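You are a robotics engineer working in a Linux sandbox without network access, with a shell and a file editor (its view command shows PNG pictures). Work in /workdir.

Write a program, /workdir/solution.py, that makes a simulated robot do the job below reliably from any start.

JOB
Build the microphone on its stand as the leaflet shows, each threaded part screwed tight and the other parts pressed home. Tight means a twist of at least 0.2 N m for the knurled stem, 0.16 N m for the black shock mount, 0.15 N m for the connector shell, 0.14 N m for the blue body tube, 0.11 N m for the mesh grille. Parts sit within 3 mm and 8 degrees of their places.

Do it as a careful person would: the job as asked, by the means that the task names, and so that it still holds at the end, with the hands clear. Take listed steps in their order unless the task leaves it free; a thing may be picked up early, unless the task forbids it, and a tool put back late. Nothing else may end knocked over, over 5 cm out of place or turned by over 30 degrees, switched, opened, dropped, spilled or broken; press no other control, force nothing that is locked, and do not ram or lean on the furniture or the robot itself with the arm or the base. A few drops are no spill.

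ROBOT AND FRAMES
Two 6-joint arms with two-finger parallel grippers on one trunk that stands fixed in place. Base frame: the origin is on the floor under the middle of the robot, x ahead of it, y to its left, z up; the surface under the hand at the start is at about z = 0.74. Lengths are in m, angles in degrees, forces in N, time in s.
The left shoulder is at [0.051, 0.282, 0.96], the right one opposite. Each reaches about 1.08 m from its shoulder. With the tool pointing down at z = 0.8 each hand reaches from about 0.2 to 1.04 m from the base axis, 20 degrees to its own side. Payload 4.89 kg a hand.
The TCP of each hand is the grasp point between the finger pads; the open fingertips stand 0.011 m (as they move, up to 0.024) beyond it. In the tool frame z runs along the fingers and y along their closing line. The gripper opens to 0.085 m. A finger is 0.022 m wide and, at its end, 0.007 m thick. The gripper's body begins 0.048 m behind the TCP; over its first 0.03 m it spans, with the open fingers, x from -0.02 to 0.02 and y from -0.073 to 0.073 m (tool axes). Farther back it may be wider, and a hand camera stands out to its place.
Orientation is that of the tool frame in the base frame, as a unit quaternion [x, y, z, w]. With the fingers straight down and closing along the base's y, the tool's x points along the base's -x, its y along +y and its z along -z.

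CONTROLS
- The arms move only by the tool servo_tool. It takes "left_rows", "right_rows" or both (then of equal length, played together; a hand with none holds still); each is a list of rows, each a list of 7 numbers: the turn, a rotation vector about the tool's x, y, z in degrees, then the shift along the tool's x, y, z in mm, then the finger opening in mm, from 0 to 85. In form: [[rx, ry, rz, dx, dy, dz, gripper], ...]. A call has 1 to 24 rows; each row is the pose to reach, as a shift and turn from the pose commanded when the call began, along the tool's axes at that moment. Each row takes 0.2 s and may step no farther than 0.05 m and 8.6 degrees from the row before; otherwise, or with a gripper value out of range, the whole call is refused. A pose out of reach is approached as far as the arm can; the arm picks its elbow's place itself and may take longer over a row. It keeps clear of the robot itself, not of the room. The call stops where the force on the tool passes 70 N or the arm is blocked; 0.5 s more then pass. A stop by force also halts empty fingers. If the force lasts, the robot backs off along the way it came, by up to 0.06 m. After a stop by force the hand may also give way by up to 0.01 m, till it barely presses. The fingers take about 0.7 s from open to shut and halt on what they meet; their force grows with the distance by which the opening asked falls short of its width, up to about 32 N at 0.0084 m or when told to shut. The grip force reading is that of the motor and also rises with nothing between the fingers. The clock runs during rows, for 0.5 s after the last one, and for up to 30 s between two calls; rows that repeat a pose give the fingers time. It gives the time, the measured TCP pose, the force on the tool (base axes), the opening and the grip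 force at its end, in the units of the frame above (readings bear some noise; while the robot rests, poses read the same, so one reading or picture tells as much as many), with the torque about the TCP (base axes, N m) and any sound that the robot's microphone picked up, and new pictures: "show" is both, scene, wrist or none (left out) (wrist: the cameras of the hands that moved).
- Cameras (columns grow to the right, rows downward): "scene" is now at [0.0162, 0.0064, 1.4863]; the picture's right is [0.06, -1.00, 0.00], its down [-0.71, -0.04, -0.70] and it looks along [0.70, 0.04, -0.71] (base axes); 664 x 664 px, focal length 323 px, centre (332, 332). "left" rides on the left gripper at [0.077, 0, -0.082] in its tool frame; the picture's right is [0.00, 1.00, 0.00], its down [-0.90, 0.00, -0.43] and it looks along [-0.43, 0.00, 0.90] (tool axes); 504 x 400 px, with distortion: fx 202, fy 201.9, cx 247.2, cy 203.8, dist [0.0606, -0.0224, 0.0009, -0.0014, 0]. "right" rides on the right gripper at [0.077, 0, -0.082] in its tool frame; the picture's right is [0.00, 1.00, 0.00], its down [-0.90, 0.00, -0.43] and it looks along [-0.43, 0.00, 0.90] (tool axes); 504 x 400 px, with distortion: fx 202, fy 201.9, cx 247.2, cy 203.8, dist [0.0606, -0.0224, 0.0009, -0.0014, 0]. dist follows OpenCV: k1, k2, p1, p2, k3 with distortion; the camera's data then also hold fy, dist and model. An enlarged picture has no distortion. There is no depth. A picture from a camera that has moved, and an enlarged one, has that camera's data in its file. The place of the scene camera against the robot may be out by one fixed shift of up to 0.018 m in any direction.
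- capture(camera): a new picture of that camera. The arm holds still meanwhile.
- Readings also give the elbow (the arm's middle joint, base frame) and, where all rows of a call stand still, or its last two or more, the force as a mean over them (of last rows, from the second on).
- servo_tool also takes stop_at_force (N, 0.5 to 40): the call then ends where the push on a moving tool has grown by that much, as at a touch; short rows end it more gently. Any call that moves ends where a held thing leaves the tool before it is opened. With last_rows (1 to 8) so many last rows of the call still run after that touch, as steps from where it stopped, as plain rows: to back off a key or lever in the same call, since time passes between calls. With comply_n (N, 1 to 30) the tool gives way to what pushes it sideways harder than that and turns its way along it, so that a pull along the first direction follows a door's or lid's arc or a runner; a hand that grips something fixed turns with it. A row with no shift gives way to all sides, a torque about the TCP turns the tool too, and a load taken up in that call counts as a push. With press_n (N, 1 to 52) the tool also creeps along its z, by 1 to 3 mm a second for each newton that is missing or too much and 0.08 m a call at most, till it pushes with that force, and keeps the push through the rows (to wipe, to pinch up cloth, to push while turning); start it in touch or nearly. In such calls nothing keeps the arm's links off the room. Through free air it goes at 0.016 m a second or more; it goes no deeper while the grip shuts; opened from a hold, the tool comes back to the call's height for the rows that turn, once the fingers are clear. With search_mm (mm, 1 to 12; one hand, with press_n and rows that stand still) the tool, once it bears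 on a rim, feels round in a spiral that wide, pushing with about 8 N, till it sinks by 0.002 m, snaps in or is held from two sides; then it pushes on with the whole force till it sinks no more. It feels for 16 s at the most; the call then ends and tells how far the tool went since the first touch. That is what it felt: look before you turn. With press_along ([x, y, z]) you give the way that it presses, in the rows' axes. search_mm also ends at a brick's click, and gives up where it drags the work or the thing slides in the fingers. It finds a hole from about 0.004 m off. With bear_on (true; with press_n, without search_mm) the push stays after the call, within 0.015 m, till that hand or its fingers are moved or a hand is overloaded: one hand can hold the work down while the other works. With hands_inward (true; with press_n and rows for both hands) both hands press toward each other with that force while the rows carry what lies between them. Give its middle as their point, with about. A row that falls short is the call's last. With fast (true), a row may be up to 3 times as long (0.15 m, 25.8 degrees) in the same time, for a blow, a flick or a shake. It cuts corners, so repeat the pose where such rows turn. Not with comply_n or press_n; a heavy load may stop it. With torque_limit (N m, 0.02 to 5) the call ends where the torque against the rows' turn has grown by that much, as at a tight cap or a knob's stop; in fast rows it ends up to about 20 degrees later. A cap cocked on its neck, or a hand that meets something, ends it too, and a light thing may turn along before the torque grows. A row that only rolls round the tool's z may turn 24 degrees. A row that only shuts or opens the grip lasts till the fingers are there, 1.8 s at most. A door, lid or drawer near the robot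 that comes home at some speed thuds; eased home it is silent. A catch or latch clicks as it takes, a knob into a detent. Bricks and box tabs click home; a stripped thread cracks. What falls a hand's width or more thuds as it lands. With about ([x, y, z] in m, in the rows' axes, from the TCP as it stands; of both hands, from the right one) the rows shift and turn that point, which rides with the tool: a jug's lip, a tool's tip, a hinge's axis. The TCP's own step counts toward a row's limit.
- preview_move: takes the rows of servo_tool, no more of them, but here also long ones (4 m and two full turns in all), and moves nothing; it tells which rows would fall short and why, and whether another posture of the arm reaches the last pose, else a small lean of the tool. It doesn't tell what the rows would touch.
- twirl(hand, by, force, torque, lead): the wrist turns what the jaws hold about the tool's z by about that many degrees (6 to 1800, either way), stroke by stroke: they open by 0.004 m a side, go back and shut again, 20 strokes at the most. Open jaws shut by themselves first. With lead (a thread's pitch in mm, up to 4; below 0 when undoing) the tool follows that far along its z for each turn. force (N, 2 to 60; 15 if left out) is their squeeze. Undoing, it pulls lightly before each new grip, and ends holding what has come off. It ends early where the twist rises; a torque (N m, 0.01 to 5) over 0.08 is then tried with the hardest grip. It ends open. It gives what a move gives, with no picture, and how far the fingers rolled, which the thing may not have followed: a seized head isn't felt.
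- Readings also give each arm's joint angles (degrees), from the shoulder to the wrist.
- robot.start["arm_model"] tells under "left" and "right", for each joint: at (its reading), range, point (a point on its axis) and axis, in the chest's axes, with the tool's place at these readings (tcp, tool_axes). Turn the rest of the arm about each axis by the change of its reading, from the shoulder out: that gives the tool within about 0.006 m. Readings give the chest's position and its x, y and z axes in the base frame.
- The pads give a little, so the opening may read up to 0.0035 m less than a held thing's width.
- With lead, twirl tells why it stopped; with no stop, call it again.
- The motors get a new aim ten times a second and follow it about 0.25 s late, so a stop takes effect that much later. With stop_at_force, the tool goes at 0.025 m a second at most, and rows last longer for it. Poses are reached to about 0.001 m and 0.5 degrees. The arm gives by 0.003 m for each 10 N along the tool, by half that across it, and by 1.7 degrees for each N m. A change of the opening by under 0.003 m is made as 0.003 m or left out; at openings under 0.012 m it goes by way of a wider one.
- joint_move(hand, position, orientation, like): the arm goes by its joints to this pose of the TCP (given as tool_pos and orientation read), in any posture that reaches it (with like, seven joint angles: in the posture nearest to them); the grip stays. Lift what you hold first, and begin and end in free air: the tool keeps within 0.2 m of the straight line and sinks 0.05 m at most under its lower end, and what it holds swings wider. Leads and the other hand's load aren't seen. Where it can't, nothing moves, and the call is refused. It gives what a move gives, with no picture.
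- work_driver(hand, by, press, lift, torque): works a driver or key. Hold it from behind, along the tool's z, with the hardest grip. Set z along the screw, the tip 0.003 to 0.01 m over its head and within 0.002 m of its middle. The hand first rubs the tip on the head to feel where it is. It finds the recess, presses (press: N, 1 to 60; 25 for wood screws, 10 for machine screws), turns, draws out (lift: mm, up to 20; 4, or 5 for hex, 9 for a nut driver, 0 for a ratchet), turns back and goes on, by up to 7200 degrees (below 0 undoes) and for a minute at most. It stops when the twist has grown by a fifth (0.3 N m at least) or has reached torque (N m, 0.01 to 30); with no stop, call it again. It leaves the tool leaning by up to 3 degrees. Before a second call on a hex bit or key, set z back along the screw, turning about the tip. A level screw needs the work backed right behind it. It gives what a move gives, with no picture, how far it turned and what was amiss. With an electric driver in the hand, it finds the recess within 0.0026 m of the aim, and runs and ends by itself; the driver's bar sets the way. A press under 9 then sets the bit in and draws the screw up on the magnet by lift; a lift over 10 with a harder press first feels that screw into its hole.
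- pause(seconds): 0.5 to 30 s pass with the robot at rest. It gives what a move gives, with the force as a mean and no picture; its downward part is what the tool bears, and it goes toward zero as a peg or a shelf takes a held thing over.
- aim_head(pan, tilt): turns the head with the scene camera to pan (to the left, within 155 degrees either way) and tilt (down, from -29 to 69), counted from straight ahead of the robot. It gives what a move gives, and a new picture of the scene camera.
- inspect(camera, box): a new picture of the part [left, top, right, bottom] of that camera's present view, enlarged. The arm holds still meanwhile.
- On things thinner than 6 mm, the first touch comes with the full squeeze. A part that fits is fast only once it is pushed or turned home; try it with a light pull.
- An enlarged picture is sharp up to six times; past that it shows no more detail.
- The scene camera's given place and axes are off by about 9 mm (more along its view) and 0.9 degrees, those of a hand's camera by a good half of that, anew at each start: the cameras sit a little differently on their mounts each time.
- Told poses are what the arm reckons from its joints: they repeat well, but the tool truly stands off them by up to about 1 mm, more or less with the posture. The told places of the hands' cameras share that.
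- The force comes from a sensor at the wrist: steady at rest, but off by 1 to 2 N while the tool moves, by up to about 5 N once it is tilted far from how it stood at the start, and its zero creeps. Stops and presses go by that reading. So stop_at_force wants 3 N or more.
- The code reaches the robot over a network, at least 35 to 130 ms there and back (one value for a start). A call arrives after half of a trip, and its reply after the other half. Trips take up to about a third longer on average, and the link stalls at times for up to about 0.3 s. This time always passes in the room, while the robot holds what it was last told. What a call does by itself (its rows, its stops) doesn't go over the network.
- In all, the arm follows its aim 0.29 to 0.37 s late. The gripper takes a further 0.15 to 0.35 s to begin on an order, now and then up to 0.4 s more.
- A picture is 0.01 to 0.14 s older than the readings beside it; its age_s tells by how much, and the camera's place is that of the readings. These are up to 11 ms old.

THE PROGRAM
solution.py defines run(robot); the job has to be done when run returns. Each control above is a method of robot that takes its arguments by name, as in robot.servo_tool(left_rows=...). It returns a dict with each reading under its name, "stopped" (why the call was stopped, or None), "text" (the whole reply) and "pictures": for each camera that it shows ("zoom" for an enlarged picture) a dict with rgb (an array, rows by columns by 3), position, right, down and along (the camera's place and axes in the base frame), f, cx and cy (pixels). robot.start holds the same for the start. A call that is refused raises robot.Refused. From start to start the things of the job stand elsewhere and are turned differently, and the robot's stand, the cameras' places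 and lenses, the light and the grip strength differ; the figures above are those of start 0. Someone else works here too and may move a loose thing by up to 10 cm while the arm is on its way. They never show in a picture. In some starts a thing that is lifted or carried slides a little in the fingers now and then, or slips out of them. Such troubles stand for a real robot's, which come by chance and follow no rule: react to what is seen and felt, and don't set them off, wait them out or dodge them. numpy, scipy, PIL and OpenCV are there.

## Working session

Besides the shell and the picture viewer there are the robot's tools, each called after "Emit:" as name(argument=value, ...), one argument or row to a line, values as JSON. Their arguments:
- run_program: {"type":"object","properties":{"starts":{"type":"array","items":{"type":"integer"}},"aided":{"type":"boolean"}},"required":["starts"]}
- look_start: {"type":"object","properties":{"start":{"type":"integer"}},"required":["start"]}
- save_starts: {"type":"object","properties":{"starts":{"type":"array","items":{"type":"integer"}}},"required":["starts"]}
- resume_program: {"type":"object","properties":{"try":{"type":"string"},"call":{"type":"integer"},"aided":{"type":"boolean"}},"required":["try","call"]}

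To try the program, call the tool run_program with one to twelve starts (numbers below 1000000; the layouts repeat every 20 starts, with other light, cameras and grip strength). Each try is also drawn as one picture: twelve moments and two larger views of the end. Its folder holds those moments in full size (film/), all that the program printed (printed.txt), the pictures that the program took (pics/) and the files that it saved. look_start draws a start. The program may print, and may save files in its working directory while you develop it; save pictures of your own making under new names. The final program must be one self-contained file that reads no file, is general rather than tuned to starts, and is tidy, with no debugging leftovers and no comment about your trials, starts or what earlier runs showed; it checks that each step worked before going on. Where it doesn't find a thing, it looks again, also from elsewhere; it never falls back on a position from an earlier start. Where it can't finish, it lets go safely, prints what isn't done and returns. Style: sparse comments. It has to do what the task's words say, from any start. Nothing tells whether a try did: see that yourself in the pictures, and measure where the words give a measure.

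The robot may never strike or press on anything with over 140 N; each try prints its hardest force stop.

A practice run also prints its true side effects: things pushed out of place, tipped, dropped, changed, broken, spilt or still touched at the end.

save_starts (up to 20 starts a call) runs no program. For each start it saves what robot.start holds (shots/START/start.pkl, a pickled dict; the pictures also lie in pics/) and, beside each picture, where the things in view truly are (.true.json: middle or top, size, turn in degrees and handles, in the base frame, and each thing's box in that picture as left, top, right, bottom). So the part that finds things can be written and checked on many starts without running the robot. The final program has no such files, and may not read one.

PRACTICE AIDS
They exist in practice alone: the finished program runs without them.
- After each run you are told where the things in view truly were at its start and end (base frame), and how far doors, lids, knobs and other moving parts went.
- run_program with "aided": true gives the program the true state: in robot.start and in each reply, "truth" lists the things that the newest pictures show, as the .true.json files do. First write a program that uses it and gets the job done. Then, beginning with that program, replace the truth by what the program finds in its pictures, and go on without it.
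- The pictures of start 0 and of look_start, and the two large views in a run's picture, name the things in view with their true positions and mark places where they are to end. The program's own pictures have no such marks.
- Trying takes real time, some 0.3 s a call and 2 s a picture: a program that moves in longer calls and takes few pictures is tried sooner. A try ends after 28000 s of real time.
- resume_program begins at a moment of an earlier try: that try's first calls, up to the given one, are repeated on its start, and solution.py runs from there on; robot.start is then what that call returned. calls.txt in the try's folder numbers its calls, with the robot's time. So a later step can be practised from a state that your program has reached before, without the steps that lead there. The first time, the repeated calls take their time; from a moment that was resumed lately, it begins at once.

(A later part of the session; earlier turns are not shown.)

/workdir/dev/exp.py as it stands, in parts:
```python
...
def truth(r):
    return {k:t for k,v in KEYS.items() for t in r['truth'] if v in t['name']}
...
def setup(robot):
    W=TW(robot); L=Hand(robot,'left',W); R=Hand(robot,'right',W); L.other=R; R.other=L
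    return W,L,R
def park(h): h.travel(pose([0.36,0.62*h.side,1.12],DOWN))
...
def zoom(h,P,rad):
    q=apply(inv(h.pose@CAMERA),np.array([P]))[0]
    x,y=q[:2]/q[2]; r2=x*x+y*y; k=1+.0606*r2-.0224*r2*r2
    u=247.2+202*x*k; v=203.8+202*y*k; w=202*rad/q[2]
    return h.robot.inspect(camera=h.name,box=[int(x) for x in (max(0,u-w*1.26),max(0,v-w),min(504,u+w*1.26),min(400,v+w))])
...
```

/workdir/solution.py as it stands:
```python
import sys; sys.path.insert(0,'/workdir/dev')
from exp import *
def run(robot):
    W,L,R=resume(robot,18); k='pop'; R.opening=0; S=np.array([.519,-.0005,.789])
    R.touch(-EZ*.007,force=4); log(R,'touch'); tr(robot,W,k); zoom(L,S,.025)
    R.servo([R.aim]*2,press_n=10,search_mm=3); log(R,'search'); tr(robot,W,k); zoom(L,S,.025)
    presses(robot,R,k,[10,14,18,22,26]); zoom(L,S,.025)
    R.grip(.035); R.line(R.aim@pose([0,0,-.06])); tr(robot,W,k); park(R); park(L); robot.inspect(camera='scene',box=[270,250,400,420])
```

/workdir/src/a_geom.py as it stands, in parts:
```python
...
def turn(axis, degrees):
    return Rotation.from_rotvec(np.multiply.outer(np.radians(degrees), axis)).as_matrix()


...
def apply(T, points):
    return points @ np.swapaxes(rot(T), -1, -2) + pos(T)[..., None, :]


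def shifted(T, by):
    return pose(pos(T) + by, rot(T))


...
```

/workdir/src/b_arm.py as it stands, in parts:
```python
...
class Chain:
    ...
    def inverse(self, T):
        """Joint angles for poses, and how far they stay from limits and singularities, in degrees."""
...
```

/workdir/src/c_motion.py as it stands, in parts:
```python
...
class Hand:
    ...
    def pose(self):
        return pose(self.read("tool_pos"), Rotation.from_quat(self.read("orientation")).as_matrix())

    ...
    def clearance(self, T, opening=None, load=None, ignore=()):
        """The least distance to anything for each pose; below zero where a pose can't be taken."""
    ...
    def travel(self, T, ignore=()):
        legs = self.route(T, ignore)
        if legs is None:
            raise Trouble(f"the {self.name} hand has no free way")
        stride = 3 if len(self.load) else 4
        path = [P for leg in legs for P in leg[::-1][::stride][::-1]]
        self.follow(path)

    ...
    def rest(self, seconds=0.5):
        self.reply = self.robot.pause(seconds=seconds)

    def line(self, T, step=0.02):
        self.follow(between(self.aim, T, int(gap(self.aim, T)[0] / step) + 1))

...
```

View /tmp/m1.png

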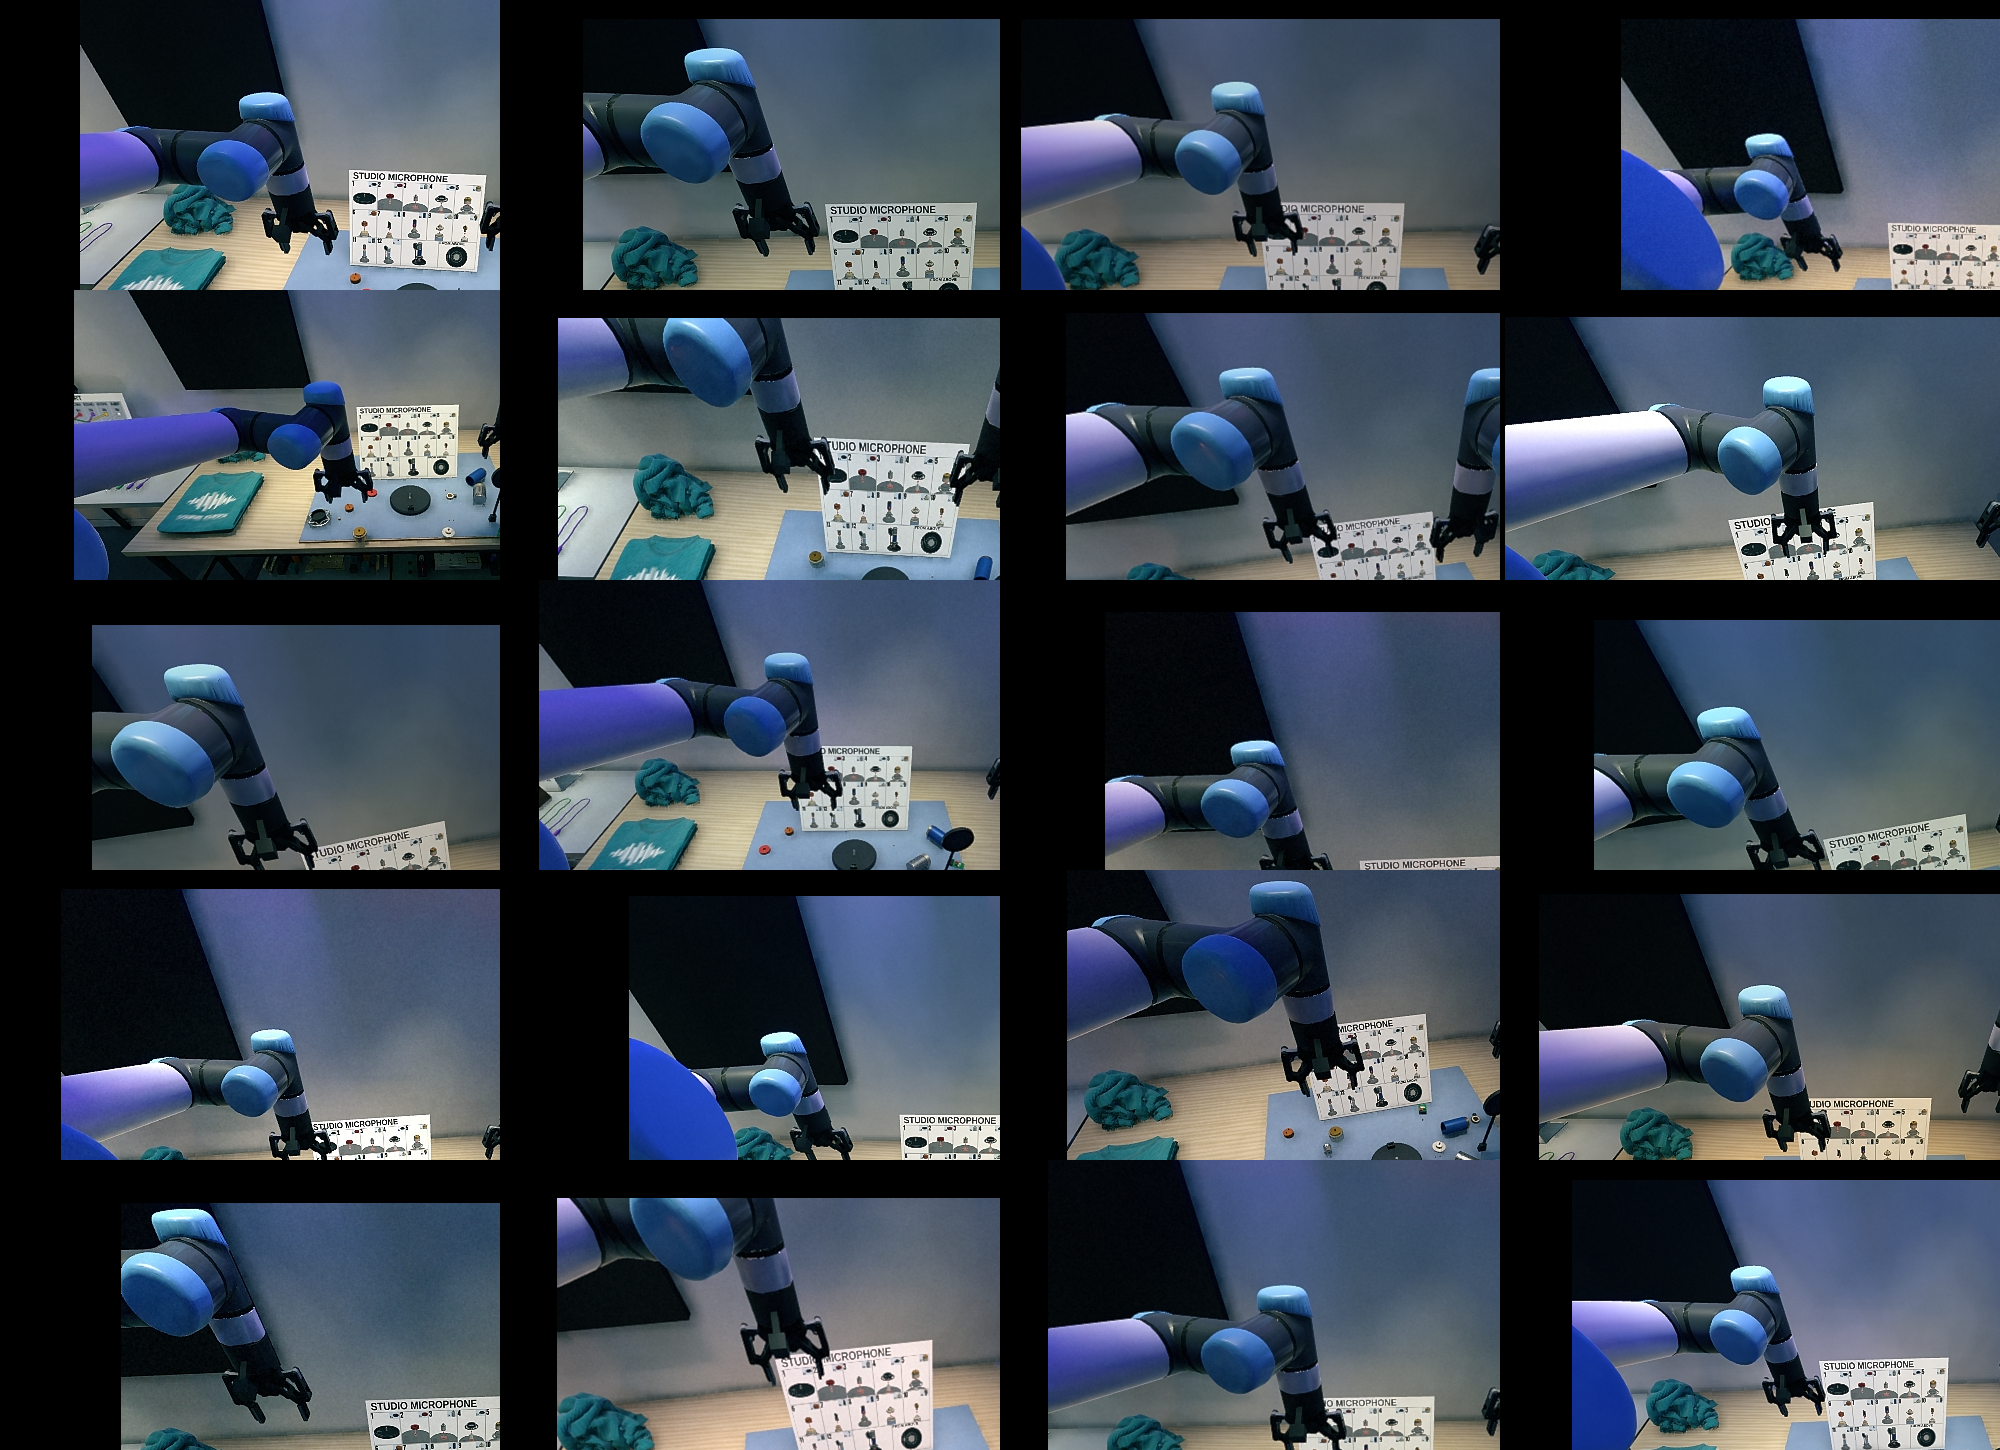

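```bash
cd /workdir; mkdir -p data
cat > dev/collect.py <<'E'
import sys,os; sys.path.insert(0,'/workdir/dev')
from exp import *
def run(robot):
    W,L,R=setup(robot); out=[]
    for c in ('left','right'): W.t.update(truth(robot.capture(camera=c)))
    def keep(r,tag,cam,h=None):
        p=dict(r['pictures']['zoom' if 'zoom' in r['pictures'] else cam]); p['png']=cv2.imencode('.png',p.pop('rgb'))[1]
        out.append(dict(p,tag=tag,cam=cam,tool=h and h.pose,width=h and h.width,truth=truth(r))); W.t.update(truth(r))
    for h in (L,R): h.line(shifted(h.aim,EZ*max(0,1.1-pos(h.aim)[2])))
    park(L); park(R); r=robot.capture(camera='scene'); keep(r,'full','scene'); p=r['pictures']['scene']
    C=pose(p['position'],np.array([p['right'],p['down'],p['along']]).T); b=W.t['board']
    B=pose([*b['centre'][:2],.752],turn(EZ,b['yaw']))
    for x in (-.3,0,.3):
        for y in (-.17,.1):
            q=apply(inv(C)@B,np.array([[x+i*.19,y+j*.17,z] for i in (-1,1) for j in (-1,1) for z in (0,.05)])); uv=q[:,:2]/q[:,2:]*p['f']+[p['cx'],p['cy']]
            c=(uv.min(0)+uv.max(0))/2; w=max(55,np.ptp(uv,axis=0).max()/2)
            keep(robot.inspect(camera='scene',box=np.clip([*(c-w),*(c+w)],0,664).astype(int).tolist()),'tile','scene')
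    def over(h,k,height,rolls,rad,off=(0,0)):
        t=W.t[k]; c=np.array(t['centre']); top=t['foot_top_z'][1]
        for y0 in (0,45,-45,90,-90,135,-135,180):
            T=pose([c[0]+off[0],c[1]+off[1],top+height],turn(EZ,y0+np.array(rolls,float))@DOWN)
            q=h.chain.inverse(T)[0]
            if h.clearance(T).min()>.01 and np.abs(np.diff(q[:,5])).max(initial=0)<185:
                for X in T:
                    try: h.travel(X)
                    except Trouble as e: print(e); return
                    h.rest(); keep(zoom(h,c,rad),k,h.name,h)
                return
        print('no view of',k)
    for h,ks in ((L,'damper stem mount shell transformer'),(R,'pcb tube deck capsule grille')):
        over(h,'foot',.09,(-135,-45,45,135),.1); over(h,'foot',.2,(90,-90),.1,(.04,.05*h.side))
        for k in ks.split():
            if k in W.t: over(h,k,.05,(0,90),max(W.t[k]['size'])/2+.02)
        park(h)
    pickle.dump((out,W.t),open(f"/workdir/data/{os.getcwd().split('start')[-1]}.pkl",'wb'))
E
echo "import sys; sys.path.insert(0,'/workdir/dev')
from collect import run" > solution.py
```

```text
(no output)
```

Emit:
run_program(
  starts=[100,102,104,107],
  aided=true,
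)

```text
start 100: the program ran to its end; ended at 179 s after 97 calls; force stops 0; side effects: none; picture: runs/037_start100/film.png
truly, at the start (base frame, m): heavy round stand foot middle [0.625, 0.012, 0.772], turned -5.0 degrees; red rubber damper middle [0.658, 0.169, 0.757], turned -4.0 degrees; knurled stem middle [0.477, 0.186, 0.765], turned -162.0 degrees; black shock mount middle [0.491, 0.304, 0.767], turned -135.0 degrees; connector shell middle [0.609, 0.305, 0.774], turned 60.0 degrees; copper output transformer middle [0.721, 0.213, 0.764], turned -10.0 degrees; green circuit board middle [0.451, 0.027, 0.757], turned -91.0 degrees; blue body tube middle [0.461, -0.206, 0.776], turned 32.0 degrees; cream capsule deck middle [0.678, -0.317, 0.766], turned -129.0 degrees; gold microphone capsule middle [0.47, -0.3, 0.758], turned 160.0 degrees; mesh grille middle [0.546, -0.158, 0.777], turned 49.0 degrees; pop screen middle [0.521, -0.261, 0.878], turned -91.0 degrees; microphone work board middle [0.718, 0.035, 0.754], turned -91.0 degrees; microphone leaflet middle [0.88, 0.031, 0.885], turned -91.0 degrees
truly, at the end (base frame, m): heavy round stand foot middle [0.625, 0.012, 0.772], turned -5.0 degrees; red rubber damper middle [0.658, 0.169, 0.757], turned -4.0 degrees; knurled stem middle [0.477, 0.186, 0.765], turned -162.0 degrees; black shock mount middle [0.491, 0.304, 0.767], turned -135.0 degrees; connector shell middle [0.609, 0.305, 0.774], turned 60.0 degrees; copper output transformer middle [0.721, 0.213, 0.764], turned -10.0 degrees; green circuit board middle [0.451, 0.027, 0.757], turned -91.0 degrees; blue body tube middle [0.461, -0.206, 0.776], turned 32.0 degrees; cream capsule deck middle [0.678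, -0.317, 0.766], turned -129.0 degrees; gold microphone capsule middle [0.47, -0.3, 0.758], turned 160.0 degrees; mesh grille middle [0.546, -0.158, 0.777], turned 49.0 degrees; pop screen middle [0.521, -0.261, 0.878], turned -91.0 degrees
no view of tube
no view of capsule
no view of grille

start 102: the program ran to its end; ended at 172 s after 97 calls; force stops 0; side effects: none; picture: runs/037_start102/film.png
truly, at the start (base frame, m): heavy round stand foot middle [0.486, 0.003, 0.772], turned 83.0 degrees; red rubber damper middle [0.62, 0.165, 0.757], turned -49.0 degrees; knurled stem middle [0.64, 0.092, 0.765], turned 95.0 degrees; black shock mount middle [0.498, 0.2, 0.767], turned 173.0 degrees; connector shell middle [0.677, 0.339, 0.774], turned 88.0 degrees; copper output transformer middle [0.655, 0.044, 0.764], turned 173.0 degrees; green circuit board middle [0.332, -0.357, 0.749], turned 91.0 degrees; blue body tube middle [0.421, -0.373, 0.776], turned 156.0 degrees; cream capsule deck middle [0.633, -0.185, 0.766], turned -54.0 degrees; gold microphone capsule middle [0.575, -0.356, 0.758], turned -1.0 degrees; mesh grille middle [0.64, -0.353, 0.777], turned 155.0 degrees; pop screen middle [0.428, -0.277, 0.878], turned -94.0 degrees; microphone leaflet middle [0.799, -0.002, 0.885], turned -94.0 degrees; microphone work board middle [0.638, 0.009, 0.754], turned -94.0 degrees
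truly, at the end (base frame, m): heavy round stand foot middle [0.486, 0.003, 0.772], turned 83.0 degrees; red rubber damper middle [0.62, 0.165, 0.757], turned -49.0 degrees; knurled stem middle [0.64, 0.092, 0.765], turned 95.0 degrees; black shock mount middle [0.498, 0.2, 0.767], turned 173.0 degrees; connector shell middle [0.677, 0.339, 0.774], turned 88.0 degrees; copper output transformer middle [0.655, 0.044, 0.764], turned 173.0 degrees; green circuit board middle [0.332, -0.357, 0.749], turned 91.0 degrees; blue body tube middle [0.421, -0.373, 0.776], turned 156.0 degrees; cream capsule deck middle [0.633, -0.185, 0.766], turned -54.0 degrees; gold microphone capsule middle [0.575, -0.356, 0.758], turned -1.0 degrees; mesh grille middle [0.64, -0.353, 0.777], turned 155.0 degrees; pop screen middle [0.428, -0.277, 0.878], turned -94.0 degrees; folded teal t-shirt middle [0.561, 0.761, 0.769], turned -89.0 degrees; folded teal t-shirt middle [0.578, 0.766, 0.749], turned -91.0 degrees
no view of pcb
no view of tube
no view of capsule

start 104: the program crashed; ended at 8 s after 7 calls; force stops 0; side effects: none; picture: runs/037_start104/film.png
truly, at the start (base frame, m): heavy round stand foot middle [0.782, -0.022, 0.772], turned -89.0 degrees; red rubber damper middle [0.831, 0.134, 0.757], turned -150.0 degrees; knurled stem middle [0.835, 0.313, 0.765], turned 15.0 degrees; black shock mount middle [0.691, 0.321, 0.767], turned 73.0 degrees; connector shell middle [0.602, 0.158, 0.774], turned -5.0 degrees; copper output transformer middle [0.742, 0.216, 0.764], turned -151.0 degrees; green circuit board middle [0.606, -0.344, 0.757], turned -116.0 degrees; blue body tube middle [0.902, -0.309, 0.776], turned -51.0 degrees; cream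 capsule deck middle [0.611, -0.153, 0.766], turned 7.0 degrees; gold microphone capsule middle [0.8, -0.189, 0.758], turned 178.0 degrees; mesh grille middle [0.79, -0.299, 0.777], turned 168.0 degrees; pop screen middle [0.67, -0.323, 0.878], turned -89.0 degrees
truly, at the end (base frame, m): heavy round stand foot middle [0.782, -0.022, 0.772], turned -89.0 degrees; red rubber damper middle [0.831, 0.134, 0.757], turned -150.0 degrees; knurled stem middle [0.835, 0.313, 0.765], turned 15.0 degrees; black shock mount middle [0.691, 0.321, 0.767], turned 73.0 degrees; connector shell middle [0.602, 0.158, 0.774], turned -5.0 degrees; copper output transformer middle [0.742, 0.216, 0.764], turned -151.0 degrees; green circuit board middle [0.606, -0.344, 0.757], turned -116.0 degrees; blue body tube middle [0.902, -0.309, 0.776], turned -51.0 degrees; cream capsule deck middle [0.611, -0.153, 0.766], turned 7.0 degrees; gold microphone capsule middle [0.8, -0.189, 0.758], turned 178.0 degrees; mesh grille middle [0.79, -0.299, 0.777], turned 168.0 degrees; pop screen middle [0.67, -0.323, 0.878], turned -89.0 degrees
Traceback (most recent call last):
  File "/workdir/dev/collect.py", line 11, in run
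    C=pose(p['position'],np.array([p['right'],p['down'],p['along']]).T); b=W.t['board']
                                                                           ~~~^^^^^^^^^
KeyError: 'board'

start 107: the program ran to its end; ended at 177 s after 95 calls; force stops 0; side effects: none; picture: runs/037_start107/film.png
truly, at the start (base frame, m): heavy round stand foot middle [0.392, -0.123, 0.772], turned 147.0 degrees; red rubber damper middle [0.266, 0.086, 0.757], turned -14.0 degrees; knurled stem middle [0.264, 0.214, 0.765], turned 163.0 degrees; black shock mount middle [0.405, 0.147, 0.767], turned 120.0 degrees; connector shell middle [0.54, 0.23, 0.774], turned 40.0 degrees; copper output transformer middle [0.438, 0.283, 0.764], turned -21.0 degrees; green circuit board middle [0.45, -0.452, 0.757], turned 72.0 degrees; blue body tube middle [0.552, -0.28, 0.776], turned -169.0 degrees; cream capsule deck middle [0.523, -0.416, 0.766], turned 33.0 degrees; gold microphone capsule middle [0.397, -0.407, 0.758], turned -51.0 degrees; mesh grille middle [0.448, -0.3, 0.777], turned 99.0 degrees; pop screen middle [0.356, -0.378, 0.878], turned -87.0 degrees; microphone leaflet middle [0.69, -0.058, 0.885], turned -87.0 degrees; microphone work board middle [0.528, -0.068, 0.754], turned -87.0 degrees
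truly, at the end (base frame, m): heavy round stand foot middle [0.392, -0.123, 0.772], turned 147.0 degrees; red rubber damper middle [0.266, 0.086, 0.757], turned -14.0 degrees; knurled stem middle [0.264, 0.214, 0.765], turned 163.0 degrees; black shock mount middle [0.405, 0.147, 0.767], turned 120.0 degrees; connector shell middle [0.54, 0.23, 0.774], turned 40.0 degrees; copper output transformer middle [0.438, 0.283, 0.764], turned -21.0 degrees; green circuit board middle [0.45, -0.452, 0.757], turned 72.0 degrees; blue body tube middle [0.552, -0.28, 0.776], turned -169.0 degrees; cream capsule deck middle [0.523, -0.416, 0.766], turned 33.0 degrees; gold microphone capsule middle [0.397, -0.407, 0.758], turned -51.0 degrees; mesh grille middle [0.448, -0.3, 0.777], turned 99.0 degrees; pop screen middle [0.356, -0.378, 0.878], turned -87.0 degrees; folded teal t-shirt middle [0.461, 0.711, 0.769], turned -89.0 degrees; folded teal t-shirt middle [0.478, 0.716, 0.749], turned -91.0 degrees
no view of damper
no view of stem
no view of pcb
no view of capsule
```

```bash
ls -la /workdir/data
```

```text
total 29084
drwxr-xr-x 2 agent agent     4096 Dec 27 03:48 .
drwxr-xr-x 9 agent agent     4096 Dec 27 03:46 ..
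-rw-r--r-- 1 agent agent 10423024 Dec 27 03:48 100.pkl
-rw-r--r-- 1 agent agent 10275688 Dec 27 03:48 102.pkl
-rw-r--r-- 1 agent agent  9070092 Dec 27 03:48 107.pkl
```

```bash
cd /workdir; ls; wc -l src/* dev/*
```

```text
data
dev
pics
runs
shots
solution.py
src
start0
      0 src/__pycache__
    119 src/a_geom.py
    109 src/b_arm.py
    191 src/c_motion.py
      0 dev/__pycache__
     66 dev/base.py
     35 dev/collect.py
    165 dev/exp.py
     18 dev/mont.py
      2 dev/pr.sh
    705 totalwc: src/__pycache__: Is a directory
wc: dev/__pycache__: Is a directory
```

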